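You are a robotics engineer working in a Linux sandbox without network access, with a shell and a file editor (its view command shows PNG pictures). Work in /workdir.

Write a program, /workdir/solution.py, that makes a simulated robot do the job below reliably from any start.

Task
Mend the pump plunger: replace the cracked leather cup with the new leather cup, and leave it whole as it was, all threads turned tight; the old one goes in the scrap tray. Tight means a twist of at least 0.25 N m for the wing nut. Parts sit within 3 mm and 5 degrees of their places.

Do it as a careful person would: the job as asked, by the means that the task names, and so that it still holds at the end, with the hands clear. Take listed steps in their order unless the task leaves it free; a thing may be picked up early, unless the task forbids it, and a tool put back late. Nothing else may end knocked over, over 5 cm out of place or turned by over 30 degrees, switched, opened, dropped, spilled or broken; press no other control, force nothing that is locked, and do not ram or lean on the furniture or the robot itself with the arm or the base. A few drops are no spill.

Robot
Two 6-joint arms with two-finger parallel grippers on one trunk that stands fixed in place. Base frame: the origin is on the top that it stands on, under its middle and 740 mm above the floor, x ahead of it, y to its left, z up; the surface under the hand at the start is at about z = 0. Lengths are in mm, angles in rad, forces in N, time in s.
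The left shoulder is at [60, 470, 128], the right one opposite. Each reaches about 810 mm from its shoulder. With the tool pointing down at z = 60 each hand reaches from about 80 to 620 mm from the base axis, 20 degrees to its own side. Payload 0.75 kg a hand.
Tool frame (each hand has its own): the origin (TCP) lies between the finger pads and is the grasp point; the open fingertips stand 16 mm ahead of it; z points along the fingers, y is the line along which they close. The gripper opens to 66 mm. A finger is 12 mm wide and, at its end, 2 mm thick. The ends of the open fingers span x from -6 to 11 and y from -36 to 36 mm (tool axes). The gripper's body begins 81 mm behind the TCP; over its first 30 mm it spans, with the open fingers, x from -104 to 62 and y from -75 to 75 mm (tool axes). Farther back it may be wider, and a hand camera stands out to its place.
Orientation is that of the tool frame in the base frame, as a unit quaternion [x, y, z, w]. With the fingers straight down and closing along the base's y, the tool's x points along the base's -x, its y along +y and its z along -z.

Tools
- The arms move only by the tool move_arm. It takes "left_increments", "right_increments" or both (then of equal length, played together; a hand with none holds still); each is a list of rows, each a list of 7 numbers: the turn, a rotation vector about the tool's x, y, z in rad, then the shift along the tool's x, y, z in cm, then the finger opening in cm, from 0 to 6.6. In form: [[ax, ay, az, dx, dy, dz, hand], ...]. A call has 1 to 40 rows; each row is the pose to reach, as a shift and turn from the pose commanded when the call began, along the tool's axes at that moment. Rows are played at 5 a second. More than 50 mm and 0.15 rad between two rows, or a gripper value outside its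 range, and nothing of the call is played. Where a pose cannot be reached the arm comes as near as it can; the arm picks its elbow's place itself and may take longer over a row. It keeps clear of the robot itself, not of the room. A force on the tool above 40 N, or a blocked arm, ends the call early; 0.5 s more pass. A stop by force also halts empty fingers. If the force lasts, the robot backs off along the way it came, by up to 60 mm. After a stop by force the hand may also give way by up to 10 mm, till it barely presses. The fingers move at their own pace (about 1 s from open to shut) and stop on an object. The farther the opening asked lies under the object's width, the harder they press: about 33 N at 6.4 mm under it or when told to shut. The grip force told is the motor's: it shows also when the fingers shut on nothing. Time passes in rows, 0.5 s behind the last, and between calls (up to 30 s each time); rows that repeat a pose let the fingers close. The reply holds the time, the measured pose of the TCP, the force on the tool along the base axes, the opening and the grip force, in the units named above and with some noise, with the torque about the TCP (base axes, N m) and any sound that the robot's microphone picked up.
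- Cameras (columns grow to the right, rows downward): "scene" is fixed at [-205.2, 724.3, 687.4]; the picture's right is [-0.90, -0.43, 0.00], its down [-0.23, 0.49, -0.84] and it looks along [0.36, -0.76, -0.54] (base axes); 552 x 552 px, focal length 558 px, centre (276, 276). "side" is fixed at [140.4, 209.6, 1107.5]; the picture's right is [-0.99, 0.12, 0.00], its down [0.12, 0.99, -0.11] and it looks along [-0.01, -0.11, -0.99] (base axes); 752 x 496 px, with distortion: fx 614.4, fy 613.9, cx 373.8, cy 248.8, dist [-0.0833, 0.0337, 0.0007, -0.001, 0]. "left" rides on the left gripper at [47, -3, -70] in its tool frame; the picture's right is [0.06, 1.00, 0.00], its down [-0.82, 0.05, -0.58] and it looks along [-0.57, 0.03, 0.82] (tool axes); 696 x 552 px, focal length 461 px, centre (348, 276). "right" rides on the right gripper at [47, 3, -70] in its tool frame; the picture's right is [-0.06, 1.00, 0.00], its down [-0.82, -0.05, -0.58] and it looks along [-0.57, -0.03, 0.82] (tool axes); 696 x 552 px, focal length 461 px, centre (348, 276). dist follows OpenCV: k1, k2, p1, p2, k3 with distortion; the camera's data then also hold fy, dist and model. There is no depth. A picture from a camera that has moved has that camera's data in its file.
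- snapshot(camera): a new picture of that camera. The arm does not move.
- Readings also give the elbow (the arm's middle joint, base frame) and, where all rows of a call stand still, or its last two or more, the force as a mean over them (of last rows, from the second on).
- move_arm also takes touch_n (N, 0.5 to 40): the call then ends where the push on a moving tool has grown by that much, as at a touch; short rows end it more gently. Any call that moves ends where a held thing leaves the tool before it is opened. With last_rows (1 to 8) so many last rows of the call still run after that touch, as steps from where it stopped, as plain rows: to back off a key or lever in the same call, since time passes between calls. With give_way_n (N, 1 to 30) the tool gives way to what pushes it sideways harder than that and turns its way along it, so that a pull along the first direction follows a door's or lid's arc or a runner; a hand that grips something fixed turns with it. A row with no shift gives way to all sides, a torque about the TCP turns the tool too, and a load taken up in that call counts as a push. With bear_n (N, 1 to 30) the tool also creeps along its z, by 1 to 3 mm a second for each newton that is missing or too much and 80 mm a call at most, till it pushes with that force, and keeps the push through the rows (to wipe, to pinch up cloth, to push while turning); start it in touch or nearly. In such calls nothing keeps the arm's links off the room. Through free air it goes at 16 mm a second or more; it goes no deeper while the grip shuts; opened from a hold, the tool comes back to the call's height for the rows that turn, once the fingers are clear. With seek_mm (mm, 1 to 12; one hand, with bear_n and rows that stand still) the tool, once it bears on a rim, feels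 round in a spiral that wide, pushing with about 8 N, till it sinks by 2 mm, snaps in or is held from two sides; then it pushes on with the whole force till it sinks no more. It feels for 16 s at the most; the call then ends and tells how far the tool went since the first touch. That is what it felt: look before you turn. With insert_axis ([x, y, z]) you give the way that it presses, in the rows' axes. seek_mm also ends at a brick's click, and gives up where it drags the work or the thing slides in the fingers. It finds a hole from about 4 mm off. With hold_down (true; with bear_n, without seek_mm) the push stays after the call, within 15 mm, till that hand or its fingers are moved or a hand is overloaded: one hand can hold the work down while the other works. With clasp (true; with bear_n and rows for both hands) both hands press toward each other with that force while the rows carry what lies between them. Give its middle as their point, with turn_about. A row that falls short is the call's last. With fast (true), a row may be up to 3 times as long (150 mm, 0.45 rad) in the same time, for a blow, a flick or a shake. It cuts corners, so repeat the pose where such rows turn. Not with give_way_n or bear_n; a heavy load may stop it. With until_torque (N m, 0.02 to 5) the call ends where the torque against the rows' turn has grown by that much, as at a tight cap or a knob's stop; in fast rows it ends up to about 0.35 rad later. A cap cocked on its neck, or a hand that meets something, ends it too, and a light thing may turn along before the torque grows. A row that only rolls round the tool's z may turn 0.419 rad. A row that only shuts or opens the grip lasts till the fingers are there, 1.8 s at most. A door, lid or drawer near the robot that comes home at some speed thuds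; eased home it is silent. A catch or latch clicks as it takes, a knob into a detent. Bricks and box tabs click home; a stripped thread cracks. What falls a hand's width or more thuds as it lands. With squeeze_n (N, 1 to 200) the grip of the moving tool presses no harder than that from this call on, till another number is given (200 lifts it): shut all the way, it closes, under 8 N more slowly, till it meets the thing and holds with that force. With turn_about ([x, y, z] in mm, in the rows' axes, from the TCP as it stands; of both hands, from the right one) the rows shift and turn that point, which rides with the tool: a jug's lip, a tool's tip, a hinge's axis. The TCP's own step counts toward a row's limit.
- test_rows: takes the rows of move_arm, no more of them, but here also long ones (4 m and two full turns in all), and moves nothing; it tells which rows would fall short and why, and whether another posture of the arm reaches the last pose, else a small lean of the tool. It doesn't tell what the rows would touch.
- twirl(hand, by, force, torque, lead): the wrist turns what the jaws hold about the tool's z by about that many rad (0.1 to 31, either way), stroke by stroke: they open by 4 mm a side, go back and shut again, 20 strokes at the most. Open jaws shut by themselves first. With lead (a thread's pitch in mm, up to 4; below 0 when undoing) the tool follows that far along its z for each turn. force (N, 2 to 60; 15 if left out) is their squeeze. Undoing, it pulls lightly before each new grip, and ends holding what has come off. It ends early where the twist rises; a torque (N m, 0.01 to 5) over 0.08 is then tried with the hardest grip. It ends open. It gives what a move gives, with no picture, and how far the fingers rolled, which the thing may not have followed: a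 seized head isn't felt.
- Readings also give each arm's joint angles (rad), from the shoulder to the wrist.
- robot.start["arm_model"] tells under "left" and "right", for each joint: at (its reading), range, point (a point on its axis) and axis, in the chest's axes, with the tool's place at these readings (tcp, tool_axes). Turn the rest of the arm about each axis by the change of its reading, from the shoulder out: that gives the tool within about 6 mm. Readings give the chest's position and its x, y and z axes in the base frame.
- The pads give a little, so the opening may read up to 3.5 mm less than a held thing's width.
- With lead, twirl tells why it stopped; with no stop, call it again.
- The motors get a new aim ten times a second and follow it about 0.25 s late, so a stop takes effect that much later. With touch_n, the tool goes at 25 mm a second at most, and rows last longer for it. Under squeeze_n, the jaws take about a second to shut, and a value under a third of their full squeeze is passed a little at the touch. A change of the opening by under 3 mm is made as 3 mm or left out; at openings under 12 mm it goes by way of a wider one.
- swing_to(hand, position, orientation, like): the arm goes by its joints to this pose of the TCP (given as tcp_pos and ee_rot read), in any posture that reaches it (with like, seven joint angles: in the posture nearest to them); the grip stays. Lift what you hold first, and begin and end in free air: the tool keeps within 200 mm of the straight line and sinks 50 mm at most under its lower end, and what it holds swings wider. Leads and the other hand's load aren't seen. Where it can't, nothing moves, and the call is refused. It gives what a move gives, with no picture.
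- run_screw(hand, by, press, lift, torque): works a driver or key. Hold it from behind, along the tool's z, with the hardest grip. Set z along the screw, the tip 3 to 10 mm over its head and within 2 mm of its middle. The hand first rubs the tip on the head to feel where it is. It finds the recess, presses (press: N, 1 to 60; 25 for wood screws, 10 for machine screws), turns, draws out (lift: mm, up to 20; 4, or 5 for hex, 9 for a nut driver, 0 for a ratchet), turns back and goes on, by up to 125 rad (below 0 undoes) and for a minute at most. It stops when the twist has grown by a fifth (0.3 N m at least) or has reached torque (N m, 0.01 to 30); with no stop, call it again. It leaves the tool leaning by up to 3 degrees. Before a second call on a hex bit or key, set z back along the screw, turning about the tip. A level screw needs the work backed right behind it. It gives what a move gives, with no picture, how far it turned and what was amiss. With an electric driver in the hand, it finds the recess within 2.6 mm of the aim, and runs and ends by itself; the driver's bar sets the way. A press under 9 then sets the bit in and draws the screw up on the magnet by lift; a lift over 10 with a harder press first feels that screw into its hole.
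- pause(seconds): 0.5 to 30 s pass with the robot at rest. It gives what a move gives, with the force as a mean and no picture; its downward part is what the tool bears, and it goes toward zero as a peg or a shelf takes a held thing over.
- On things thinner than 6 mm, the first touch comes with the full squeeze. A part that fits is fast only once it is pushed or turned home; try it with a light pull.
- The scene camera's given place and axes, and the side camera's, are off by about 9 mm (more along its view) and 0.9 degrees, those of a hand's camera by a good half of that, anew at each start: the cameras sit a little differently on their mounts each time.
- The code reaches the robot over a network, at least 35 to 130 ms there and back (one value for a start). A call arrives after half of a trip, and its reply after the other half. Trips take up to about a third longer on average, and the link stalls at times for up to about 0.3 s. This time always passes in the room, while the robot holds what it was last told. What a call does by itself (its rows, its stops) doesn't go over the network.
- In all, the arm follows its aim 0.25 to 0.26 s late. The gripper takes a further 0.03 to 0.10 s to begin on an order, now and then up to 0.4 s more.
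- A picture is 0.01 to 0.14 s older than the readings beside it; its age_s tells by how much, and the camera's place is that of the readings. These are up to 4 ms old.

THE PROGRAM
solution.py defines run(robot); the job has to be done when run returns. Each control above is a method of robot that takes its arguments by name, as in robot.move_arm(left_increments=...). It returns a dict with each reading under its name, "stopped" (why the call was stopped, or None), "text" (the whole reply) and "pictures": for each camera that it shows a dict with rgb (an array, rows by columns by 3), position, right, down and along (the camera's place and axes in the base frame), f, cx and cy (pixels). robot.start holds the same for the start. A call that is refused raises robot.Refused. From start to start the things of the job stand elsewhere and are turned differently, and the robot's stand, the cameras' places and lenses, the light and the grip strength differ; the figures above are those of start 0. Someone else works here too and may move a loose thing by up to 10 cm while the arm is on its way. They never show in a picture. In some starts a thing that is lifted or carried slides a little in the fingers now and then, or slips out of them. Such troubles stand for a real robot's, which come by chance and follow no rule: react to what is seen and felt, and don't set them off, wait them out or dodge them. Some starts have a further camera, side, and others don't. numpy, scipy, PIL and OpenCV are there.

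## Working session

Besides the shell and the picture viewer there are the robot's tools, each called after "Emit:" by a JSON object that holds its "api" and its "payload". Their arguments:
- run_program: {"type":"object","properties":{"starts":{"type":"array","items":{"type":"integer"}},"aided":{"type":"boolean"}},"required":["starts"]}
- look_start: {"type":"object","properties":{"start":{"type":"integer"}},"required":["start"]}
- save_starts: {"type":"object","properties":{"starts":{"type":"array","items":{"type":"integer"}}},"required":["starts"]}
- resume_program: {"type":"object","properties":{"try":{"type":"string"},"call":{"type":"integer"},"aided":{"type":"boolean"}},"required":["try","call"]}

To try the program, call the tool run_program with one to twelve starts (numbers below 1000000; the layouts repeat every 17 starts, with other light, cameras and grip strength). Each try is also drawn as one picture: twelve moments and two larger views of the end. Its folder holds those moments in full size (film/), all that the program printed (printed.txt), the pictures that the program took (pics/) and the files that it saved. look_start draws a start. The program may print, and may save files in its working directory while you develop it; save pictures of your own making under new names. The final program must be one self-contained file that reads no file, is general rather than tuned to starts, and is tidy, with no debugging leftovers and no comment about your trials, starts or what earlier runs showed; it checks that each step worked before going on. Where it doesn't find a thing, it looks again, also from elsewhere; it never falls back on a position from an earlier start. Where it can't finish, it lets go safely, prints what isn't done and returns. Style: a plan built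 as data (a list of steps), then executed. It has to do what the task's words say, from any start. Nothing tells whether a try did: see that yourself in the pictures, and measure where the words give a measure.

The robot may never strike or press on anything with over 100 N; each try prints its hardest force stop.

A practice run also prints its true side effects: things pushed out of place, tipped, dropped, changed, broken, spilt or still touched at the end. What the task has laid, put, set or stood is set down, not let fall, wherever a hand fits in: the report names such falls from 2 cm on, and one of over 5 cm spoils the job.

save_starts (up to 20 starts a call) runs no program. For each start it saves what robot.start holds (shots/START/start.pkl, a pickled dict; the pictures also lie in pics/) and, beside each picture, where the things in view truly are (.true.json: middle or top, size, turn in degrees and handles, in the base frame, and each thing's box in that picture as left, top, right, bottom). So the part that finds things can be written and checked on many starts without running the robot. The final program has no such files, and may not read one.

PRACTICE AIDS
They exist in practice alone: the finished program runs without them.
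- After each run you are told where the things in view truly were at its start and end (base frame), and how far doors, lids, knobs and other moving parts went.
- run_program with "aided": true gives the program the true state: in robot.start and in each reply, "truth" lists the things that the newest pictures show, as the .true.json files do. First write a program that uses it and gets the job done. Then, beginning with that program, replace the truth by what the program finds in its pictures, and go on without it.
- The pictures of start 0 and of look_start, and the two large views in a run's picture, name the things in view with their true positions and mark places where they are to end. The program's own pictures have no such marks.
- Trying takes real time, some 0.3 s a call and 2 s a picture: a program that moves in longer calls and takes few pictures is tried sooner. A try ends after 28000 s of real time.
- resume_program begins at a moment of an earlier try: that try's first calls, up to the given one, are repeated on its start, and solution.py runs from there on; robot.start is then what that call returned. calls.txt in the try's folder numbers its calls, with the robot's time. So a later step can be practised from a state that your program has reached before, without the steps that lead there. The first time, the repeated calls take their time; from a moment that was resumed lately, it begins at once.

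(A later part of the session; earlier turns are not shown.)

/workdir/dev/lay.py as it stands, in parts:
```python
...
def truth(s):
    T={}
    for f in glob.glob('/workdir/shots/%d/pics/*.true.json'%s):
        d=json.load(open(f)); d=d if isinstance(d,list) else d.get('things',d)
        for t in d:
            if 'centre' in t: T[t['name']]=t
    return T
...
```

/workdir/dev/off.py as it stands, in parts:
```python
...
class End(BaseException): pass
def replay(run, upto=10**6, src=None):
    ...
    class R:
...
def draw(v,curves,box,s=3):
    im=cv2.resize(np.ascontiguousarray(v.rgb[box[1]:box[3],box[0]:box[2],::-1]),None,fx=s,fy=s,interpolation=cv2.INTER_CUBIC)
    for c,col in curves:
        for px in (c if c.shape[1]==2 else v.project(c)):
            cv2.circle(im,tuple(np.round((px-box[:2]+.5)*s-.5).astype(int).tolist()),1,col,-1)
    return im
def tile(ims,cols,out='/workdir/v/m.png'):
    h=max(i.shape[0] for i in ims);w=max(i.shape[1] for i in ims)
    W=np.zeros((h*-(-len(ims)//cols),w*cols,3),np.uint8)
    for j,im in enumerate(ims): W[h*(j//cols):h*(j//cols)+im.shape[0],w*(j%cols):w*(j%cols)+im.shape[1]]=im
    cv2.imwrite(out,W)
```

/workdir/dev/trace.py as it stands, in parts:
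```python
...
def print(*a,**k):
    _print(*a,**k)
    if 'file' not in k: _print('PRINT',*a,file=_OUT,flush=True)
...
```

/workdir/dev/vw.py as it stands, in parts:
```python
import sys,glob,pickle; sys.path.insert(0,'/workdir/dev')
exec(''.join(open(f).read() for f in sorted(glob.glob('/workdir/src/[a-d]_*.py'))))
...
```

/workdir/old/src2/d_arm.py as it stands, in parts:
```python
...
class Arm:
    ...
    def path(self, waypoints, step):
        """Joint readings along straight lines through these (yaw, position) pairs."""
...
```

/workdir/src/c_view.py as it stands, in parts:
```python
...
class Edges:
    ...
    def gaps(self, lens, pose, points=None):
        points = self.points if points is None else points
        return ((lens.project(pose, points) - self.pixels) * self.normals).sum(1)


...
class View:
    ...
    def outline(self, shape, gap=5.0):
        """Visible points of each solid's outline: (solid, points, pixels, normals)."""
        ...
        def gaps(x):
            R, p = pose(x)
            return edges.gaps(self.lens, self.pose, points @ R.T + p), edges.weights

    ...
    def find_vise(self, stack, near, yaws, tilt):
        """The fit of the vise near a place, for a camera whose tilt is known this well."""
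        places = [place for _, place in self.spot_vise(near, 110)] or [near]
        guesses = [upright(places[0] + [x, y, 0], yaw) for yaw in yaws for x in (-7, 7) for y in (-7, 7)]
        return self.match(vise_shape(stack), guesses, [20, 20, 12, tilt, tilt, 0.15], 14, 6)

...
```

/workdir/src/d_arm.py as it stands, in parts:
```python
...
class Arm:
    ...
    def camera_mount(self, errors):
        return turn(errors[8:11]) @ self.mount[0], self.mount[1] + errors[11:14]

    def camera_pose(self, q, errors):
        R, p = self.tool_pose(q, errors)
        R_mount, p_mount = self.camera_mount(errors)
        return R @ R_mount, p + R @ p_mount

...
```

```bash
cd /workdir && sed -n 300,600p src/f_job.py
```

```text
            seat = self.vise.p + UP * KINDS[name].seat
            yaw = self.space.best_yaw(arm, seat + UP * GRIP_HEIGHT)[0]
            self.look_at_rod(arm, arm.roll(yaw, seat))
            self.reach_down(arm, yaw, seat + UP * GRIP_HEIGHT)
            self.grip(arm, name)
            self.lift(arm, name, upright(seat))

    def fetch(self, name, goal):
        """Get a part into a hand that can work at the goal, by way of the table if one arm cannot do it all."""
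        if self.holder(name):
            takers = [self.holder(name)]
        else:
            takers = self.able(self.vise.p + UP * 185 if name in self.stack else self.locate(name).p + UP * GRIP_HEIGHT)
        bringers = self.able(goal)
        arm = next((arm for arm in bringers if arm in takers), bringers[0])
        if arm not in takers:
            self.take(takers[0], name)
            self.set_down(takers[0], self.space.parking(self.arms, goal))
        self.take(arm, name)
        return arm

    def put_on_stud(self, arm, roll, depth):
        """Lower the held part until its bore's mouth is this far below the stud's end."""
        name = arm.held
        yaw = arm.yaw_for(roll, self.vise.p)

        def mouth_at(z):
            mouth = arm.hold.p + arm.hold.R[:, 2] * KINDS[name].mouth
            return self.vise.p + UP * z - arm.orientation(yaw, self.vise.p + UP * 185) @ mouth

        def entered():
            return arm.position[2] < mouth_at(STUD_TOP - depth / 2)[2]

        self.look_at_rod(arm, roll)
        if arm.hold.tilt > 5 * DEG or not arm.hold.share or abs(arm.hold.p[0]) > 8:
            self.set_down(arm, self.space.parking([arm], self.vise.p))
            raise Trouble("the %s sat askew in the fingers" % name)
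        arm.move((yaw, mouth_at(STUD_TOP + 9)))
        arm.settle(yaw, mouth_at(STUD_TOP + 5), level=0.4, tries=8)
        arm.move((yaw, mouth_at(STUD_TOP - max(depth, 7))), step=2, free=False)
        if not entered():
            arm.play([arm.aim] * 5, bear_n=8, seek_mm=4)
        if not entered():
            raise Trouble("the %s did not go on to the stud" % name)

    # -- turning the nut

    def reach_for_hub(self, arm, nut, way):
        """Put the fingers round the hub, placed for half turns this way; returns the hand's yaw."""
        for side in (-way, way):
            middle = wrap(arm.roll(nut.yaw + side * HUB_FLAT, nut.p) + way * np.pi / 2, np.pi)
            if abs(middle) < 1.2:
                break
        yaw = arm.yaw_for(middle - way * np.pi / 2, nut.p)
        arm.move((yaw, at_height(self.vise.p, OVER_ROD)))
        self.reach_down(arm, yaw, self.hub(nut.p[2]))
        return yaw

    def hub(self, height):
        return self.vise.p + UP * (height + GRIP_HEIGHT + 1.5)

    def regrip(self, arm, yaw, height):
        arm.open()
        arm.spin(arm.roll(yaw, self.vise.p) - arm.roll(arm.yaw, self.vise.p))
        arm.settle(yaw, self.hub(height), level=1.5, height=2.2, tries=3)

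    def thread_holds(self, arm):
        """Pull lightly on the gripped nut; if it stays, or the fingers slide up its taper, ease off again."""
        aim, start, width = arm.aim.copy(), arm.position, arm.opening
        arm.move((arm.yaw, start + UP * 8), step=3, free=False)
        if arm.position[2] > start[2] + 3 and arm.opening > width - 0.5:
            return False
        arm.play([aim])
        return True

    def unscrew(self, arm):
        nut = self.sight_nut(arm)
        yaw, height = self.reach_for_hub(arm, nut, 1), nut.p[2]
        for _ in range(int((THREAD_TOP - height) * 2 / PITCH) + 6):
            self.grip(arm, NUT)
            if arm.spin(np.pi):
                raise Trouble("the wing nut does not turn")
            height = min(height + PITCH / 2, THREAD_TOP)
            if height > THREAD_TOP - 1.2 and not self.thread_holds(arm):
                return self.lift(arm, NUT, upright(arm.position - UP * (GRIP_HEIGHT + 1.5), nut.yaw))
            self.regrip(arm, yaw, height)
        raise Trouble("the wing nut has not come off")

    # -- the steps

    def survey(self):
        """Find the vise, calibrate the nearer arm on it, and map the table."""
        self.vise = None
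        self.camera_poses.clear()
        self.space = Space(self.arms)
        guess = next((fit for fit in self.guess_vise() if sum(apart(fit.p, p) < 30 for p in self.false_vises) < 2), None)
        if guess is None:
            raise Trouble("the vise is nowhere to be seen")
        arm = self.make_way(self.nearest(guess.p))
        self.vise, arm.sightings = guess, []
        self.false_vises.append(guess.p)
        views = self.calibrate(arm)
        vise = self.vise
        self.space.put("vise", post(vise.p, 30, 188), Prism(vise.p + vise.R[:, 0] * 5, vise.yaw, (81, 51), 0, 75),
                       Prism(vise.p + vise.R[:, 0] * 100, vise.yaw, (0, 55), 12, 60))
        views += self.fixed_views()
        for name in (NEW_CUP, TRAY):
            self.spot(name, views, MIDDLE, 750)
        for roll in (-1.0, 1.0):
            self.face(arm, vise.p + UP * 110, roll, 230)
            self.space.carve(self.sight_vise(arm))

    def take_off(self, name):
        self.take(self.nearest(self.vise.p), name)

    def lay_aside(self, name):
        arm = self.fetch(name, at_height(self.vise.p, 185))
        self.set_down(arm, self.space.parking([arm], self.vise.p))

    def scrap(self):
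        tray = self.locate(TRAY)
        if OLD_CUP not in self.stack and not self.holder(OLD_CUP) and lies_in(tray, self.locate(OLD_CUP)):
            return
        arm = self.fetch(OLD_CUP, tray.p + UP * (TRAY_FLOOR + GRIP_HEIGHT))
        yaw = self.space.best_yaw(arm, tray.p + UP * GRIP_HEIGHT)[0]
        self.travel(arm, yaw, tray.p + UP * (HOVER + 30))
        seen = self.spot(TRAY, [arm.look()] + self.fixed_views(), tray.p, 130)
        if seen is None:
            self.set_down(arm, self.space.parking([arm], tray.p))
            self.forget(TRAY, tray.p)
        if seen is None or apart(seen.p, tray.p) > 15:
            raise Trouble("the scrap tray is no longer where it was")
        view = self.set_down(arm, seen.p + UP * TRAY_FLOOR)
        tray = self.spot(TRAY, [view], seen.p, 130)
        if tray is None or not lies_in(tray, self.places[OLD_CUP]):
            raise Trouble("the cracked cup does not lie in the tray")

    def fit(self, name):
        arm = self.nearest(self.vise.p)
        if name not in self.stack:
            seat = self.vise.p + UP * KINDS[name].seat
            arm = self.fetch(name, at_height(seat, 185))
            yaw = self.space.best_yaw(arm, seat + UP * GRIP_HEIGHT)[0]
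            self.put_on_stud(arm, arm.roll(yaw, seat), 10)
            seated = seat - arm.orientation(yaw, seat + UP * GRIP_HEIGHT) @ arm.hold.p
            arm.move((yaw, seated - UP * 4), step=5, free=False)
            if arm.position[2] > seated[2] + 4:
                raise Trouble("the %s sticks on the rod" % name)
            arm.open()
            self.rise(arm)
            self.stack.append(name)
        if not self.shows_on_rod(self.use(arm), name):
            self.stack.remove(name)
            self.forget(name, self.vise.p)
            raise Trouble("the %s does not show on the rod" % name)

    def start_nut(self):
        if NUT in self.stack:
            return
        arm = self.fetch(NUT, at_height(self.vise.p, 185))
        self.put_on_stud(arm, np.pi / 2, STUD_TOP - THREAD_TOP)
        if arm.spin(-np.pi, step=0.25, until_torque=0.2):
            arm.spin(np.pi / 2 - arm.roll(arm.yaw, arm.position))
            raise Trouble("the wing nut binds at the start of the thread")
        if not self.thread_holds(arm):
            raise Trouble("the wing nut has not taken the thread")
        arm.open()
        self.rise(arm)
        self.stack.append(NUT)

    def run_down(self):
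        self.start_nut()
        arm, seat = self.use(self.nearest(self.vise.p)), KINDS[NUT].seat
        nut = self.sight_nut(arm)
        yaw, height = self.reach_for_hub(arm, nut, -1), nut.p[2]
        for _ in range(int((height - seat) * 2 / PITCH) + 4):
            self.grip(arm, NUT)
            if arm.spin(-np.pi, step=0.4 if height > seat + 2.5 else 0.15, until_torque=0.2):
                break
            height = max(height - PITCH / 2, seat)
            self.regrip(arm, yaw, height)
        arm.open()
        self.rise(arm)
        height = self.sight_nut(arm).p[2]
        if height > seat + 1.7:
            if height > nut.p[2] - 1:
                self.unscrew(arm)
            raise Trouble("the wing nut has not come down on the collar")

    def tighten(self):
        """Grip the nut by its wing tips and raise the twist in small steps."""
        arm = self.use(self.nearest(self.vise.p))
        nut = self.sight_nut(arm)
        yaw = arm.yaw_for(0.4 + wrap(arm.roll(nut.yaw + np.pi / 2, nut.p) - 0.4, np.pi), nut.p)
        arm.move((yaw + 0.1, at_height(self.vise.p, OVER_ROD)))
        frictions = []
        for _ in range(3):
            arm.spin(-0.1 / 3)
            frictions.append(arm.moment[2])
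        friction = max(np.mean(frictions), 0)
        self.reach_down(arm, yaw, self.vise.p + UP * (KINDS[NUT].seat + 26))
        arm.shut(200)
        if arm.opening < 50:
            raise Trouble("no hold on the wing tips")
        twist = most = 0.0
        for _ in range(40):
            arm.spin(-np.clip((TIGHT - twist) / 11, 0.012, 0.04))
            twist = arm.moment[2] - friction
            most = max(most, twist)
            if twist >= TIGHT or twist < most - 0.15:
                break
        arm.open()
        self.rise(arm)
        if most < TIGHT_ENOUGH:
            raise Trouble("the twist reached only %.2f N m" % most)
        print("The wing nut is tightened with %.2f N m." % most)

    def withdraw(self):
        for arm in self.arms:
            self.park(arm)

    # -- after a step has gone wrong

    def recover(self):
        """Get the hands into free air, and see whether a lost part has stayed on the rod."""
        self.mistaken.clear()
        for arm in self.arms:
            if not arm.held and arm.grip < OPEN:
                arm.open()
            self.rise(arm)
            if arm.lost:
                name, arm.lost = arm.lost, None
                self.forget(name, arm.position)
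                if apart(arm.position, self.vise.p) < 40 and self.shows_on_rod(arm, name):
                    self.stack.append(name)

    def let_go(self):
        for arm in self.arms:
            if arm.held:
                self.set_down(arm, self.space.parking([arm], arm.position))


PLAN = [
    ("find the vise", Job.survey),
    ("find the new cup", Job.locate, NEW_CUP),
    ("find the scrap tray", Job.locate, TRAY),
    ("unscrew the wing nut", Job.take_off, NUT),
    ("lay the wing nut aside", Job.lay_aside, NUT),
    ("lay the collar aside", Job.lay_aside, COLLAR),
    ("lay the follower plate aside", Job.lay_aside, PLATE),
    ("put the cracked cup in the scrap tray", Job.scrap),
    ("fit the new cup", Job.fit, NEW_CUP),
    ("fit the follower plate", Job.fit, PLATE),
    ("fit the collar", Job.fit, COLLAR),
    ("start the wing nut on its thread", Job.start_nut),
    ("run the wing nut down", Job.run_down),
    ("tighten the wing nut", Job.tighten),
    ("draw the hands back", Job.withdraw),
]
WAY_OUT = [
    ("get the hands free", Job.recover),
    ("set down what is held", Job.let_go),
    ("draw the hands back", Job.withdraw),
]


def perform(job, step, attempts):
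    """Do one step, recovering between attempts; tells whether it worked."""
    what, action, *arguments = step
    for attempt in range(attempts):
        try:
            if attempt:
                job.recover()
            action(job, *arguments)
            return True
        except (Trouble, job.robot.Refused) as trouble:
            print("Trying to %s: %s." % (what, trouble))
    return False


def run(robot):
    job = Job(robot)
    for index, step in enumerate(PLAN):
        if not perform(job, step, 7):
            for way_out in WAY_OUT:
                perform(job, way_out, 2)
            print("Not done: %s." % "; ".join(what for what, *_ in PLAN[index:]))
            return
    print("The plunger is mended.")
```

```bash
cd /workdir && cat dev/mk.sh dev/trace.py dev/stop_odd.py dev/lg.sh dev/sub.py dev/off.py dev/lay.py dev/pm.py dev/rp.py; ls dev
```

```text
#!/bin/bash
cd /workdir; cat src/*.py dev/devlog.py "$@" > solution.py; python3 -c "import ast;ast.parse(open('solution.py').read())"
_TN={NUT:'wing nut',COLLAR:'spacer collar',PLATE:'follower plate',OLD_CUP:'cracked leather cup',NEW_CUP:'new leather cup',TRAY:'scrap tray'}
_J=[None]; _VIEWS={}
def _f(x):
    if isinstance(x,Fit): return 'Fit(%s yaw %.0f tilt %.1f sh %.2f)'%(x.p,x.yaw/DEG,x.tilt/DEG,x.share)
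    if isinstance(x,Arm): return x.side[0].upper()
    if isinstance(x,View): return 'view'
    if isinstance(x,(list,tuple)): return '['+', '.join(map(_f,x[:4]))+']'
    if isinstance(x,float): return '%.2f'%x
    return str(x)
def _st(a):
    j=_J[0]; p=a.position
    near=j.vise is not None and apart(p,j.vise.p)<40
    return '%s%s roll %.2f F%s Mz %.2f op %.1f'%('rod+' if near else '',(p-j.vise.p if near else p).round(1),a.roll(a.yaw,p),a.force.round(),a.moment[2],a.opening)
def _truth(name):
    t=_J[0].robot.truth.get(_TN.get(name))
    return '' if not t else ' TRUE %s z%s yaw %s tilt %s'%(t['centre'][:2],t['foot_top_z'][0],t['yaw'],t['tilt'])
def _wrap(cls,name,after=None):
    f=getattr(cls,name)
    def g(self,*a,**k):
        n0=self.robot.n if hasattr(self,'robot') else _J[0].robot.n
        try: r=f(self,*a,**k)
        except Trouble as e:
            log('#%d-%d'%(n0,_J[0].robot.n),name,_f(a)[:80],'TROUBLE',e); raise
        arm=self if isinstance(self,Arm) else next((x for x in a if isinstance(x,Arm)),None)
        log('#%d-%d'%(n0,_J[0].robot.n),name,_f(a)[:80],'->',_f(r),_st(arm) if arm and cls is not Space else '',after(self,a,r) if after else '')
        return r
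    setattr(cls,name,g)
for _n in 'face reach_down grip thread_holds regrip put_on_stud shows_on_rod reach_for_hub recover park'.split(): _wrap(Job,_n)
_wrap(Job,'spot',lambda s,a,r:_truth(a[0]))
_wrap(Job,'sight_nut',lambda s,a,r:_truth(NUT))
_wrap(Job,'lift',lambda s,a,r:_f(a[0].hold))
_wrap(Job,'set_down'); _wrap(Job,'able')
_wrap(Arm,'spin')
_wrap(Arm,'sight_hold',lambda s,a,r:_f(s.hold)+_truth(s.held))
_wrap(Space,'parking')
_cal=Arm.calibrate
def _cal2(self,vise,settled):
    before=self.position; r=_cal(self,vise,settled)
    lens,q,e=self.sightings[-1]; g=e.gaps(lens,self.camera_pose(q,self.errors),e.points@r.R.T+r.p)
    log('#%d'%self.robot.n,'  cal',self.side,'n',len(self.sightings),'pts %d/%d med %.2f'%(len(g),e.sought,np.median(abs(g))),'moved',self.position-before,'' if settled else _f(r),self.errors[:6]/DEG)
    return r
Arm.calibrate=_cal2
_route=Space.route
def _route2(self,arm,yaw,goal):
    w=_route(self,arm,yaw,goal); g=self.clearances(arm,arm.poses(w,25)).min(1)
    log('#%d'%arm.robot.n,'  route',arm.side,'via',w[1][1].round(),'to',goal.round(),'roll %.2f'%arm.roll(yaw,goal),'gaps %.0f..%.0f..%.0f'%(g[0],g.min(),g[-1]),'stretch %.2f'%arm.stretch(goal))
    return w
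Space.route=_route2
_perform=perform
def perform(job,step,attempts):
    _J[0]=job; log('=== #%d'%job.robot.n,step[0],'t=%s'%max(a.reply['clock'] for a in job.arms)); return _perform(job,step,attempts)
_print=print
def print(*a,**k):
    _print(*a,**k)
    if 'file' not in k: _print('PRINT',*a,file=_OUT,flush=True)
_run=run
def run(robot):
    robot=Spy(robot)
    try: _run(robot)
    except Exception:
        import traceback; log(traceback.format_exc()); raise
    finally: robot.save()
class _Stop(Exception): pass
_spot0=Job.spot
def _spot1(self,name,views,near,reach):
    r=_spot0(self,name,views,near,reach)
    t=self.robot.truth.get(_TN.get(name))
    if t and name!=TRAY and (t['tilt']>12 or t['foot_top_z'][0]>6):
        print('ODD',name,t['centre'],'tilt',t['tilt'],'call',self.robot.n); raise _Stop()
    return r
Job.spot=_spot1
_run1=run
def run(robot):
    try: _run1(robot)
    except _Stop: pass
#!/bin/bash
# lg.sh run [pattern-to-keep]
grep -v " spin \| regrip \| grip \| park \|  route\|  cal\| able \| face \| parking \| reach_for_hub\| recover " /workdir/runs/$1/out.txt | cut -c1-${2:-200}
def sub(f,a,b):
    f='/workdir/src/'+f; s=open(f).read(); assert s.count(a)==1,(f,a,s.count(a)); open(f,'w').write(s.replace(a,b))
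def between(f,a,b,new):
    f='/workdir/src/'+f; s=open(f).read(); i=s.index(a); j=s.index(b,i); open(f,'w').write(s[:i]+new+s[j:])
"""Replay a run offline with its own solution.py; gives namespace and the calibrated views by call number."""
import sys, os, pickle, numpy as np, cv2
class End(BaseException): pass
def replay(run, upto=10**6, src=None):
    d='/workdir/runs/%s/'%run; os.makedirs('/tmp/off',exist_ok=True); os.chdir('/tmp/off')
    ns={'__name__':'sol'}; exec(compile(open(src or d+'solution.py').read(),'sol','exec'),ns)
    ns['REPLAY']=(d+'rec.pkl',upto)
    class R:
        start=None
        class Refused(Exception): pass
        def __getattr__(s,n): raise End()
    views={}; arms={}; look=ns['Arm'].look
    def spy(self,*a,**k):
        v=look(self,*a,**k); views[self.robot.n]=v; v.arm=self; v.truth=dict(self.robot.truth); arms[self.side]=self; return v
    ns['Arm'].look=spy; ns['Spy'].save=lambda s:None
    try: ns['run'](R())
    except End: pass
    except Exception as e: print('ended by',repr(e))
    os.chdir('/workdir')
    return ns,views,arms
def draw(v,curves,box,s=3):
    im=cv2.resize(np.ascontiguousarray(v.rgb[box[1]:box[3],box[0]:box[2],::-1]),None,fx=s,fy=s,interpolation=cv2.INTER_CUBIC)
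    for c,col in curves:
        for px in (c if c.shape[1]==2 else v.project(c)):
            cv2.circle(im,tuple(np.round((px-box[:2]+.5)*s-.5).astype(int).tolist()),1,col,-1)
    return im
def tile(ims,cols,out='/workdir/v/m.png'):
    h=max(i.shape[0] for i in ims);w=max(i.shape[1] for i in ims)
    W=np.zeros((h*-(-len(ims)//cols),w*cols,3),np.uint8)
    for j,im in enumerate(ims): W[h*(j//cols):h*(j//cols)+im.shape[0],w*(j%cols):w*(j%cols)+im.shape[1]]=im
    cv2.imwrite(out,W)
import json,glob,numpy as np,pickle
def truth(s):
    T={}
    for f in glob.glob('/workdir/shots/%d/pics/*.true.json'%s):
        d=json.load(open(f)); d=d if isinstance(d,list) else d.get('things',d)
        for t in d:
            if 'centre' in t: T[t['name']]=t
    return T
def start(s): return pickle.load(open('/workdir/shots/%d/start.pkl'%s,'rb'))
"""pm.py run cols scale [crop=l,t,r,b] calls... -> v/m.png (pictures of a run by call number)"""
import sys, pickle, cv2, numpy as np
run,cols,scale=sys.argv[1],int(sys.argv[2]),float(sys.argv[3]); a=sys.argv[4:]; crop=None
if a and a[0].startswith('crop='): crop=tuple(map(int,a[0][5:].split(',')));a=a[1:]
rec=pickle.load(open('/workdir/runs/%s/rec.pkl'%run,'rb'))
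snaps=[i for i,r in enumerate(rec) if r[0]=='snapshot']
if not a: print(snaps); sys.exit()
want=[]
for s in a:
    if '-' in s: lo,hi=map(int,s.split('-')); want+=[i for i in snaps if lo<=i<=hi]
    else: want.append(int(s))
ims=[]
for i in want:
    for k,p in rec[i][2]['pictures'].items():
        im=cv2.imdecode(p['rgb'],1)[...,::-1]
        if crop: im=im[crop[1]:crop[3],crop[0]:crop[2]]
        im=cv2.resize(np.ascontiguousarray(im),None,fx=scale,fy=scale,interpolation=cv2.INTER_AREA if scale<1 else cv2.INTER_CUBIC)
        cv2.putText(im,'%d %s'%(i,k),(3,14),0,.5,(0,255,255),1); ims.append(im)
h=max(i.shape[0] for i in ims);w=max(i.shape[1] for i in ims)
W=np.zeros((h*-(-len(ims)//cols),w*cols,3),np.uint8)
for j,im in enumerate(ims): W[h*(j//cols):h*(j//cols)+im.shape[0],w*(j%cols):w*(j%cols)+im.shape[1]]=im
cv2.imwrite('/workdir/v/m.png',W)
REPLAY=('/workdir/runs/013_start0/rec.pkl',385)
ba.py
base.py
base2.py
devlog.py
e1.py
e2.py
e3.py
e4.py
e5.py
e6.py
e7.py
e8.py
fing.py
fit1.pkl
fit1.py
fit2.pkl
fit2.py
fit3.py
kin.py
lay.py
lg.sh
mk.sh
mont.py
off.py
only_survey.py
pm.py
rp.py
stop_odd.py
sub.py
trace.py
trk.py
vw.py
zoom.py
```

```bash
cd /workdir && cat dev/devlog.py; head -40 runs/019_start11/out.txt | cut -c1-260
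```

```text
# ================= development only
import pickle as _pk, time as _tm, os as _os
np.set_printoptions(precision=2, suppress=True, linewidth=220)
_OUT=open('out.txt','w'); _REC=[]
REPLAY=None
def log(*a): print(*a,file=_OUT,flush=True)
def _fat(r):
    r=dict(r)
    if r.get('pictures'): r['pictures']={k:{**p,'rgb':cv2.imdecode(p['rgb'],1)} for k,p in r['pictures'].items()}
    return r
class Spy:
    def __init__(s,robot):
        s.r=robot; s.start=robot.start; s.Refused=robot.Refused; s.n=0; s.truth={}; s.old=[]
        if REPLAY:
            s.old=_pk.load(open(REPLAY[0],'rb'))[:REPLAY[1]+1]; s.start=_fat(s.old[0][2])
        s.keep(s.start); _REC.append(('start',{},s.slim(s.start)))
    def keep(s,r):
        for t in r.get('truth') or []: s.truth[t['name']]=t
    def slim(s,r):
        r=dict(r)
        if r.get('pictures'): r['pictures']={k:{**p,'rgb':cv2.imencode('.png',p['rgb'])[1]} for k,p in r['pictures'].items()}
        return r
    def __getattr__(s,name):
        def f(**kw):
            s.n+=1
            if s.n<len(s.old):
                assert s.old[s.n][0]==name,('replay differs',s.n,name,s.old[s.n][0])
                r=_fat(s.old[s.n][2])
            else:
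                try: r=getattr(s.r,name)(**kw)
                except s.Refused as e: log('#%d REFUSED'%s.n,name,e); raise
            s.keep(r); _REC.append((name,kw,s.slim(r)))
            extra=[l for l in r['text'].split('\n') if not l.startswith(('left_','right_','chest','clock','left joints','right joints','taken','stops so far'))]
            if extra or r.get('stopped'): log('#%d'%s.n,name,'t=%s'%r.get('clock'),'|'.join(extra)[:300])
            return r
        return f
    def save(s): _pk.dump(_REC,open('rec.pkl','wb'))
=== #0 find the vise t=0.0
#0   route left via [253. 192. 325.] to [230. 300. 325.] roll 0.00 gaps 65..56..56 stretch 0.77
#0-1 park [L] -> None [227.2 303.4 325.8] roll 0.00 F[ 3. -3.  3.] Mz 0.04 op 65.9 
#1   route right via [ 234. -150.  325.] to [ 211. -167.  325.] roll 0.00 gaps 87..87..97 stretch 0.86
#1-2 face [R, [279.88 -28.95  30.  ], 0, 325.00] -> None [ 211.1 -166.4  324.2] roll 0.00 F[3. 7. 5.] Mz 0.03 op 65.9 
#3   cal right n 1 pts 104/114 med 0.21 moved [-8.11 -4.73 13.68] Fit([255.42 -28.44   0.  ] yaw -137 tilt 0.0 sh 0.00) [-0.11 -1.32 -1.12  1.78  1.45  0.3 ]
#3   route right via [ 278. -159.  338.] to [ 352. -148.  325.] roll 1.42 gaps 97..70..73 stretch 0.97
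#3-4 face [R, [255.42 -28.44  30.  ], 1.30, 325.00] -> None [ 355.3 -148.   321. ] roll 1.42 F[8. 9. 7.] Mz -0.03 op 65.9 
#5   cal right n 2 pts 129/143 med 0.42 moved [ 2.13  5.29 -4.05] Fit([251.81 -23.74   0.  ] yaw -136 tilt 0.0 sh 0.00) [-0.03 -0.7  -1.23  2.21  0.59 -0.13]
#5   route right via [ 236. -118.  325.] to [114. -93. 325.] roll -0.96 gaps 70..39..39 stretch 0.91
#5-6 face [R, [251.81 -23.74  30.  ], -1.30, 325.00] -> None [111.3 -91.2 324.9] roll -0.97 F[-0. -5. -3.] Mz -0.03 op 65.9 
#7   cal right n 3 pts 108/115 med 0.39 moved [ 1.66  1.33 -1.  ] Fit([255.42 -25.82   0.  ] yaw -136 tilt 0.0 sh 0.00) [ 0.02 -0.4  -1.39  1.65  0.54 -0.52]
#9-9 spot [new cup, [view, view, view, view], [200.   0.   0.], 750] -> Fit([114.91  79.8    0.04] yaw 0 tilt 0.0 sh 1.00)   TRUE [113.0, 76.0] z0.0 yaw -123.0 tilt 0
#9-9 spot [scrap tray, [view, view, view, view], [200.   0.   0.], 750] -> Fit([ 358. -174.    0.] yaw 97 tilt 0.0 sh 0.97)   TRUE [357.0, -174.0] z0.0 yaw 101.0 tilt 0
#9   route right via [156. -62. 325.] to [199. -35. 230.] roll -1.11 gaps 36..28..41 stretch 0.90
#9-10 face [R, [255.42 -25.82 110.  ], -1.00, 230] -> None [197.7 -34.2 228.3] roll -1.11 F[ 4. 10.  3.] Mz 0.00 op 65.9 
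#11   cal right n 4 pts 173/207 med 0.84 moved [ 0.4  -3.13 -0.52]  [-0.43 -0.99  0.09  1.93 -0.52 -1.22]
#11   route right via [ 212. -129.  230.] to [287. -74. 230.] roll 1.11 gaps 42..42..43 stretch 0.90
#11-12 face [R, [255.42 -25.82 110.  ], 1.00, 230] -> None [287.  -74.1 230.7] roll 1.10 F[-5. -8. -3.] Mz 0.01 op 65.9 
#13   cal right n 5 pts 201/231 med 0.85 moved [3.57 0.77 0.51]  [-1.   -0.56 -0.71  2.5   0.24 -1.39]
=== #13 find the new cup t=25.5
=== #13 find the scrap tray t=25.5
=== #13 unscrew the wing nut t=25.5
#13-13 park [L] -> None [227.2 303.4 325.8] roll 0.00 F[ 3. -3.  3.] Mz 0.04 op 65.9 
#13   route right via [273. -55. 231.] to [256. -36. 212.] roll 0.51 gaps 44..9..9 stretch 0.92
#15   cal right n 6 pts 172/225 med 0.74 moved [ 0.71 -0.82  0.38]  [-1.2  -0.77 -0.51  2.69  0.14 -1.57]
#13-15 sight_nut [R] -> Fit([255.14 -24.91 148.51] yaw 134 tilt 0.0 sh 0.94) rod+[  3.5 -10.5 213.7] roll 0.52 F[4. 8. 3.] Mz -0.03 op 65.9  TRUE [255.0, -28.0] z150.0 yaw 135.0 tilt 0
#16-19 reach_down [R, -4.33, [255.42 -25.82 168.51]] -> None rod+[  0.7   0.1 168.3] roll -2.34 F[2. 4. 0.] Mz 0.00 op 65.9 
#15-19 reach_for_hub [R, Fit([255.14 -24.91 148.51] yaw 134 tilt 0.0 sh 0.94), 1] -> -4.33 rod+[  0.7   0.1 168.3] roll -2.34 F[2. 4. 0.] Mz 0.00 op 65.9 
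#19-20 grip [R, wing nut] -> None rod+[  1.1   0.2 168.5] roll -2.34 F[-2. -4.  0.] Mz 0.01 op 23.0 
#21 move_arm t=40.8 stopped in row 7 (right hand): the force on the tool passed its limit at 59 N (the readings are from after the stop); the commanded pose is now the measured one
#20-21 spin [3.14] -> stopped in row 7 (right hand): the force on the tool passed its limit at 59 N (the readings are from after the stop); the commanded pose is now the measured one rod+[-12.9 -14.6 170.3] roll -0.45 F[ 0. -1.  1.] Mz -0.03 op 2.0 
PRINT Trying to unscrew the wing nut: the wing nut does not turn.
#21-23 recover [] -> None  
#23-23 park [L] -> None [227.2 303.4 325.8] roll 0.00 F[ 3. -3.  3.] Mz 0.04 op 65.9 
#23   route right via [242. -34. 220.] to [248. -32. 212.] roll -0.49 gaps 16..9..9 stretch 0.92
#25   cal right n 7 pts 137/182 med 0.85 moved [-1.16 -0.01 -0.74]  [-1.11 -0.99 -0.23  2.52 -0.08 -1.31]
#23-25 sight_nut [R] -> Fit([256.99 -25.37 148.99] yaw 41 tilt 0.0 sh 0.80) rod+[ -8.8  -6.4 214. ] roll -0.49 F[2. 8. 4.] Mz -0.01 op 65.9  TRUE [255.0, -28.0] z150.0 yaw -138.0 tilt 0
#26-36 reach_down [R, -2.82, [255.42 -25.82 168.99]] -> None rod+[ -0.1  -0.5 167.5] roll -0.84 F[ 0.  1. -3.] Mz 0.00 op 65.9 
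#25-36 reach_for_hub [R, Fit([256.99 -25.37 148.99] yaw 41 tilt 0.0 sh 0.80), 1] -> -2.82 rod+[ -0.1  -0.5 167.5] roll -0.84 F[ 0.  1. -3.] Mz 0.00 op 65.9 
```

```bash
cd /workdir && cat > /tmp/a.py <<'E'
import sys; sys.path.insert(0,'/workdir/dev')
from off import *
from lay import *
ns,views,arms=replay('019_start11',16)
J=ns['_J'][0]; a=arms['right']
print(J.vise, J.vise.yaw*57.3, a.errors)
T=truth(11)
for k,t in T.items():
    if 'vise' in k or 'plunger' in k or 'nut' in k: print(k,t)
ims=[]
for n in (3,5,7,11,13,15):
    v=views[n]; v.pose=a.camera_pose(v.q,a.errors)
    sh=ns['placed'](ns['vise_shape'](J.stack),J.vise.R,J.vise.p)
    pts=np.vstack([p for i,p,_,_ in v.outline(sh,4)])
    bar=np.mgrid[100:101, -60:61:4, 29:30].reshape(3, -1).T@J.vise.R.T+J.vise.p
    ims.append(draw(v,[(pts,(0,255,0)),(bar,(0,0,255))],np.array([0,0,696,552]),1))
tile(ims,3)
E
python3 /tmp/a.py
```

```text
Fit(R=array([[-0.72,  0.7 ,  0.  ],
       [-0.7 , -0.72,  0.  ],
       [ 0.  ,  0.  ,  1.  ]]), p=array([255.42, -25.82,   0.  ]), share=0.0) -135.81821505772243 [-0.02 -0.01 -0.01  0.05  0.   -0.03  0.    0.01  0.01  0.02 -0.01  1.5   2.94  2.91 -0.59  0.58  4.61]
wing nut {'name': 'wing nut', 'centre': [255.0, -28.0, 163.0], 'size': [55.0, 24.0, 26.0], 'yaw': 135.0, 'tilt': 0, 'foot_top_z': [150.0, 176.0], 'box': [57, 0, 136, 88]}
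```

View /workdir/v/m.png

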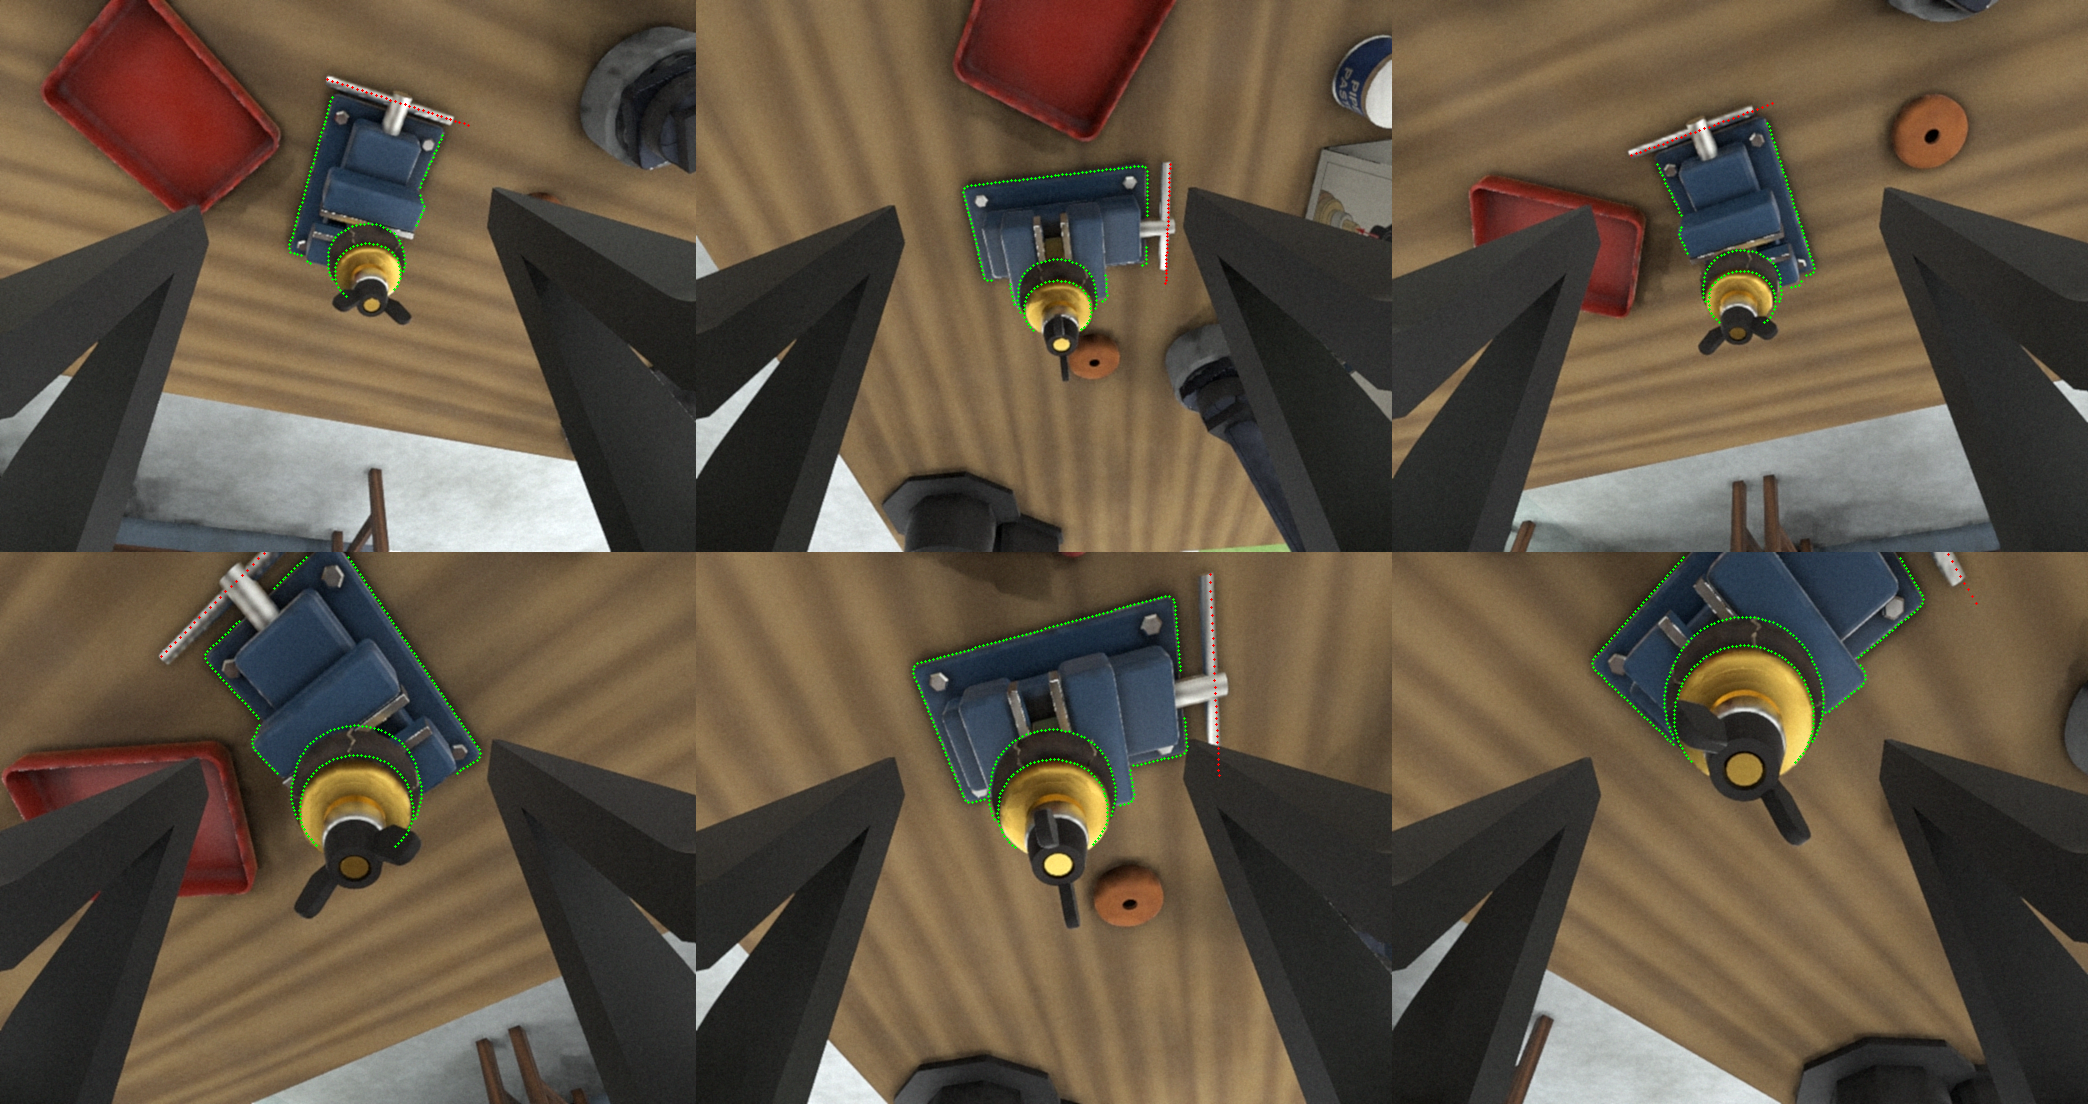

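```bash
cd /workdir && cat > /tmp/a.py <<'E'
import sys; sys.path.insert(0,'/workdir/dev')
from off import *
from lay import *
ims=[]
for run in ('019_start11','019_start12','019_start13','019_start1','019_start5','019_start6','019_start7','019_start8','019_start9','019_start10','019_start16'):
    ns,views,arms=replay(run,16)
    J=ns['_J'][0]; 
    for side,a in arms.items():
        print(run,side,'finger sets',len(a.finger_edges),'mount turn',a.errors[8:11]*57.3,'shift',a.errors[11:14],'arm',a.errors[14:17],'sag',a.errors[6:8]*57.3)
        for lens,e in a.finger_edges:
            g=e.gaps(lens,a.camera_mount(a.errors)); print('    n',len(g),'med',np.median(abs(g)).round(2),'in1',(abs(g)<1).sum(), 'f',lens.focus, lens.dist)
        if run=='019_start11':
            v=views[3]; v.pose=a.camera_mount(a.errors)
            pts=np.vstack([np.linspace(c[i],c[i+1],30) for c in ns['fingers'](66) for i in range(3)])
            ims.append(draw(v,[(pts,(0,255,0))],np.array([0,100,696,552]),2))
tile(ims,1)
E
python3 /tmp/a.py
```

```text
019_start11 right finger sets 1 mount turn [ 0.44  0.91 -0.36] shift [1.5  2.94 2.91] arm [-0.59  0.58  4.61] sag [0.16 0.35]
    n 85 med 0.67 in1 55 f [461.4 461.4] None
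019_start12 right finger sets 1 mount turn [-0.37  0.85 -0.01] shift [-0.49  0.09 -3.37] arm [ 0.99  1.26 -0.24] sag [-0.1  -0.04]
    n 111 med 0.12 in1 108 f [461.4 461.4] None
019_start13 right finger sets 1 mount turn [-0.32  0.52  0.04] shift [ 8.83  1.45 -0.99] arm [ 0.44 -1.11  0.06] sag [-0.15 -0.05]
    n 113 med 0.23 in1 106 f [461.4 461.4] None
019_start1 right finger sets 1 mount turn [-0.57  0.02  1.  ] shift [-2.78 -1.09 12.14] arm [-0.35  0.86 -0.28] sag [0.01 0.04]
    n 114 med 0.17 in1 111 f [461.4 461.4] None
019_start5 right finger sets 1 mount turn [-0.23  0.17 -0.09] shift [ 2.79 -0.46 -3.09] arm [ 0.54 -0.11 -0.26] sag [-0.05 -0.01]
    n 108 med 0.22 in1 99 f [461.4 461.4] None
019_start6 left finger sets 1 mount turn [-0.29  0.2   0.65] shift [ 3.89 -4.08 -0.79] arm [ 0.18  0.03 -0.44] sag [-0.   -0.02]
    n 102 med 0.17 in1 95 f [461.4 461.4] None
019_start7 right finger sets 1 mount turn [-0.42  0.37 -0.02] shift [ 5.67  4.95 -7.96] arm [ 1.14  0.83 -1.12] sag [-0.04 -0.07]
    n 96 med 0.16 in1 94 f [461.4 461.4] None
019_start8 right finger sets 1 mount turn [ 0.14  0.24 -0.11] shift [ 5.82  2.71 -7.28] arm [0.63 0.4  0.09] sag [-0.04  0.02]
    n 97 med 0.31 in1 95 f [461.4 461.4] None
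019_start9 right finger sets 1 mount turn [ 0.25  0.32 -0.05] shift [ 0.9  -6.08 10.29] arm [0.72 0.26 0.09] sag [0. 0.]
    n 109 med 0.15 in1 105 f [461.4 461.4] None
019_start10 right finger sets 1 mount turn [-0.22  0.3   0.19] shift [-9.44  4.34  8.49] arm [0.59 1.01 0.05] sag [-0.01  0.07]
    n 101 med 0.31 in1 75 f [461.4 461.4] None
019_start16 right finger sets 1 mount turn [-0.15  0.93  0.47] shift [-4.27 -1.75 -1.61] arm [1.2  0.58 0.  ] sag [-0.03  0.02]
    n 103 med 0.14 in1 98 f [461.4 461.4] None
```

View /workdir/v/m.png

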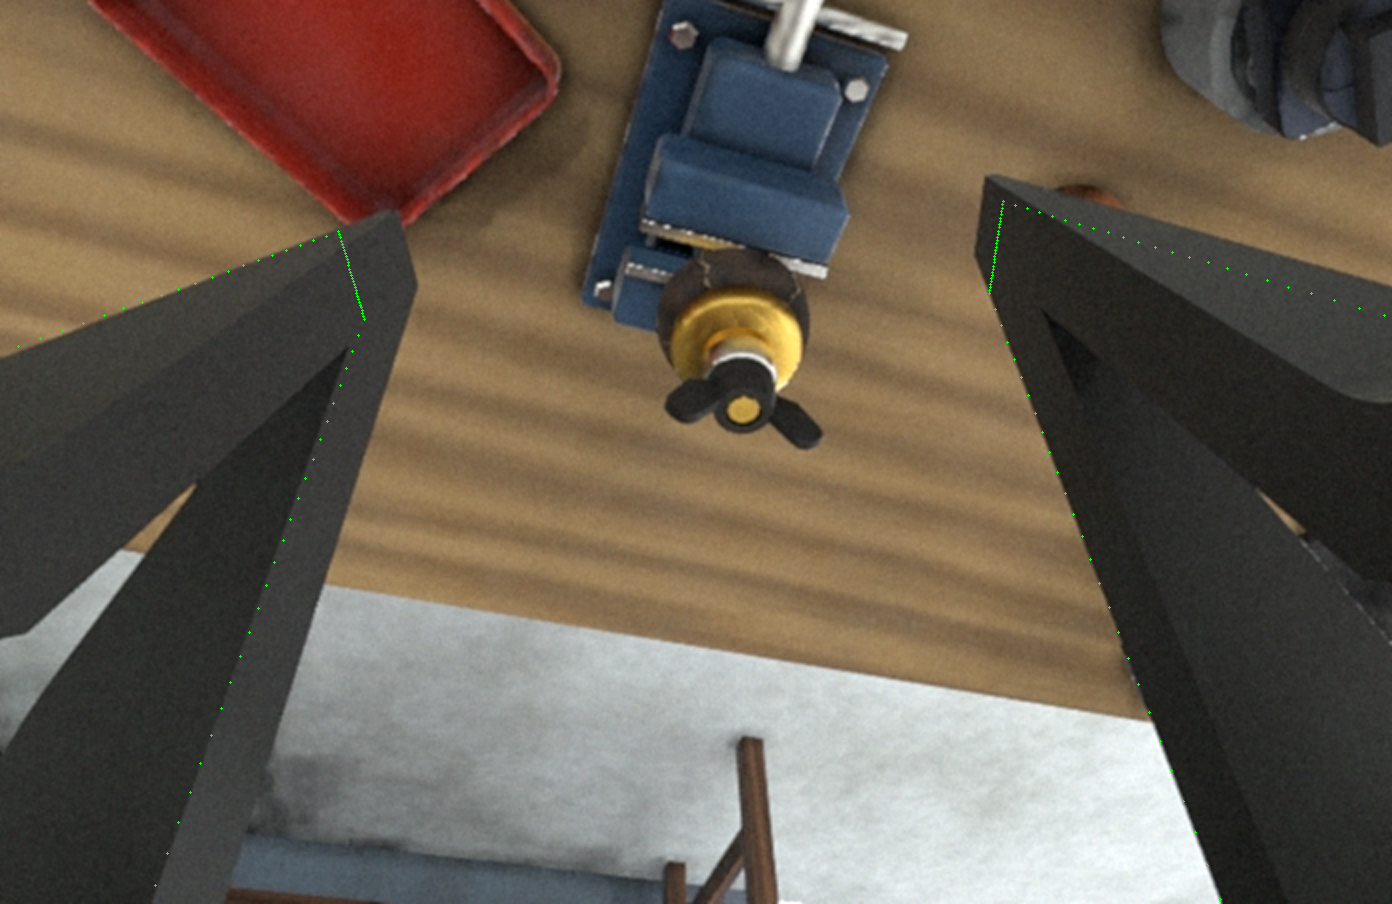

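```bash
cd /workdir && ls shots | sort -n | tr '\n' ' '; cat dev/fing.py | head -30
```

```text
0 1 2 3 4 5 6 7 8 9 10 11 12 13 14 15 16 from trk import *
obs=[]
for i in range(17):
    s=pickle.load(open(f'../shots/{i}/start.pkl','rb'))
    for side in('left','right'):
        p=s['pictures'][side]; Rt=Rot.from_quat(s[side+'_ee_rot']).as_matrix(); t=np.array(s[side+'_tcp_pos'])
        obs.append(dict(cam=(i,side),rgb=p['rgb'],w=s[side+'_opening'],R=Rt.T@camR(p),T=Rt.T@(p['position']-t)))
N={}
for side in('left','right'):
    o=[e for e in obs if e['cam'][1]==side]
    N[side]=(Rot.from_matrix([e['R'] for e in o]).mean().as_matrix(),np.mean([e['T'] for e in o],0)); print(side,N[side][0].T.round(4).tolist(),N[side][1],np.std([e['T'] for e in o],0))
for run,i in(('003_start8',8),('003_start0',0)):
    for e in pickle.load(open(f'../runs/{run}/log.pkl','rb'))['log']:
        w=e['read'][e['side']+'_opening']
        if e['tag']=='grip' and 20<w<60: obs.append(dict(cam=(i,e['side']),rgb=e['pic']['rgb'],w=w))
def lines(rgb):
    g=rgb.astype(float); dark=(g.max(2)<95)&(abs(g[...,0]-g[...,2])<.22*g.max(2)+3)
    dark=ndi.binary_opening(dark,iterations=1); lab,n=ndi.label(dark); out=[]
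    for sg in(-1,1):
        edge=lab[300:545,3 if sg<0 else -4]; k=np.bincount(edge[edge>0]).argmax(); m=(lab==k); m[:,slice(348,None) if sg<0 else slice(0,348)]=False
        ys,xs=np.nonzero(m); j=np.argmin(ys*1.+sg*xs*.3); out.append(np.array([xs[j],ys[j]]))
    return out
def pts(m,w,sg):
    P=m.reshape(4,3).copy(); P[:,1]=sg*(P[:,1]+w/2); return P   # A, P1, P2, C
m=np.array([22,16,-40, 5,.5,16, -5,.5,16, -14,2,-40.])
def cam(e,c):
    R,T=N[e['cam'][1]]; return Rot.from_rotvec(np.radians(c[:3])).as_matrix()@R,T+c[3:]
cams={e['cam']:np.zeros(6) for e in obs}
for e in obs: e['sig']=signals(e['rgb'])['dark']
e=[e for e in obs if e['cam']==(0,'left')][0]
```

Emit:
{"api": "save_starts", "payload": {"starts": [100,101,102,103,104,105,106,107,108,109,110,111,112,113,114,115,116,117,118,119]}}

```text
shots/100: start.pkl, pics/000_scene.true.json, pics/000_right.true.json, pics/000_left.true.json, pics/000_side.true.json
shots/101: start.pkl, pics/000_scene.true.json, pics/000_right.true.json, pics/000_left.true.json, pics/000_side.true.json
shots/102: start.pkl, pics/000_scene.true.json, pics/000_right.true.json, pics/000_left.true.json, pics/000_side.true.json
shots/103: start.pkl, pics/000_scene.true.json, pics/000_right.true.json, pics/000_left.true.json, pics/000_side.true.json
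shots/104: start.pkl, pics/000_scene.true.json, pics/000_right.true.json, pics/000_left.true.json, pics/000_side.true.json
shots/105: start.pkl, pics/000_scene.true.json, pics/000_right.true.json, pics/000_left.true.json, pics/000_side.true.json
shots/106: start.pkl, pics/000_scene.true.json, pics/000_right.true.json, pics/000_left.true.json, pics/000_side.true.json
shots/107: start.pkl, pics/000_scene.true.json, pics/000_right.true.json, pics/000_left.true.json, pics/000_side.true.json
shots/108: start.pkl, pics/000_scene.true.json, pics/000_right.true.json, pics/000_left.true.json, pics/000_side.true.json
shots/109: start.pkl, pics/000_scene.true.json, pics/000_right.true.json, pics/000_left.true.json, pics/000_side.true.json
shots/110: start.pkl, pics/000_scene.true.json, pics/000_right.true.json, pics/000_left.true.json, pics/000_side.true.json
shots/111: start.pkl, pics/000_scene.true.json, pics/000_right.true.json, pics/000_left.true.json, pics/000_side.true.json
shots/112: start.pkl, pics/000_scene.true.json, pics/000_right.true.json, pics/000_left.true.json, pics/000_side.true.json
shots/113: start.pkl, pics/000_scene.true.json, pics/000_right.true.json, pics/000_left.true.json, pics/000_side.true.json
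shots/114: start.pkl, pics/000_scene.true.json, pics/000_right.true.json, pics/000_left.true.json, pics/000_side.true.json
shots/115: start.pkl, pics/000_scene.true.json, pics/000_right.true.json, pics/000_left.true.json, pics/000_side.true.json
shots/116: start.pkl, pics/000_scene.true.json, pics/000_right.true.json, pics/000_left.true.json, pics/000_side.true.json
shots/117: start.pkl, pics/000_scene.true.json, pics/000_right.true.json, pics/000_left.true.json, pics/000_side.true.json
shots/118: start.pkl, pics/000_scene.true.json, pics/000_right.true.json, pics/000_left.true.json, pics/000_side.true.json
shots/119: start.pkl, pics/000_scene.true.json, pics/000_right.true.json, pics/000_left.true.json, pics/000_side.true.json
```

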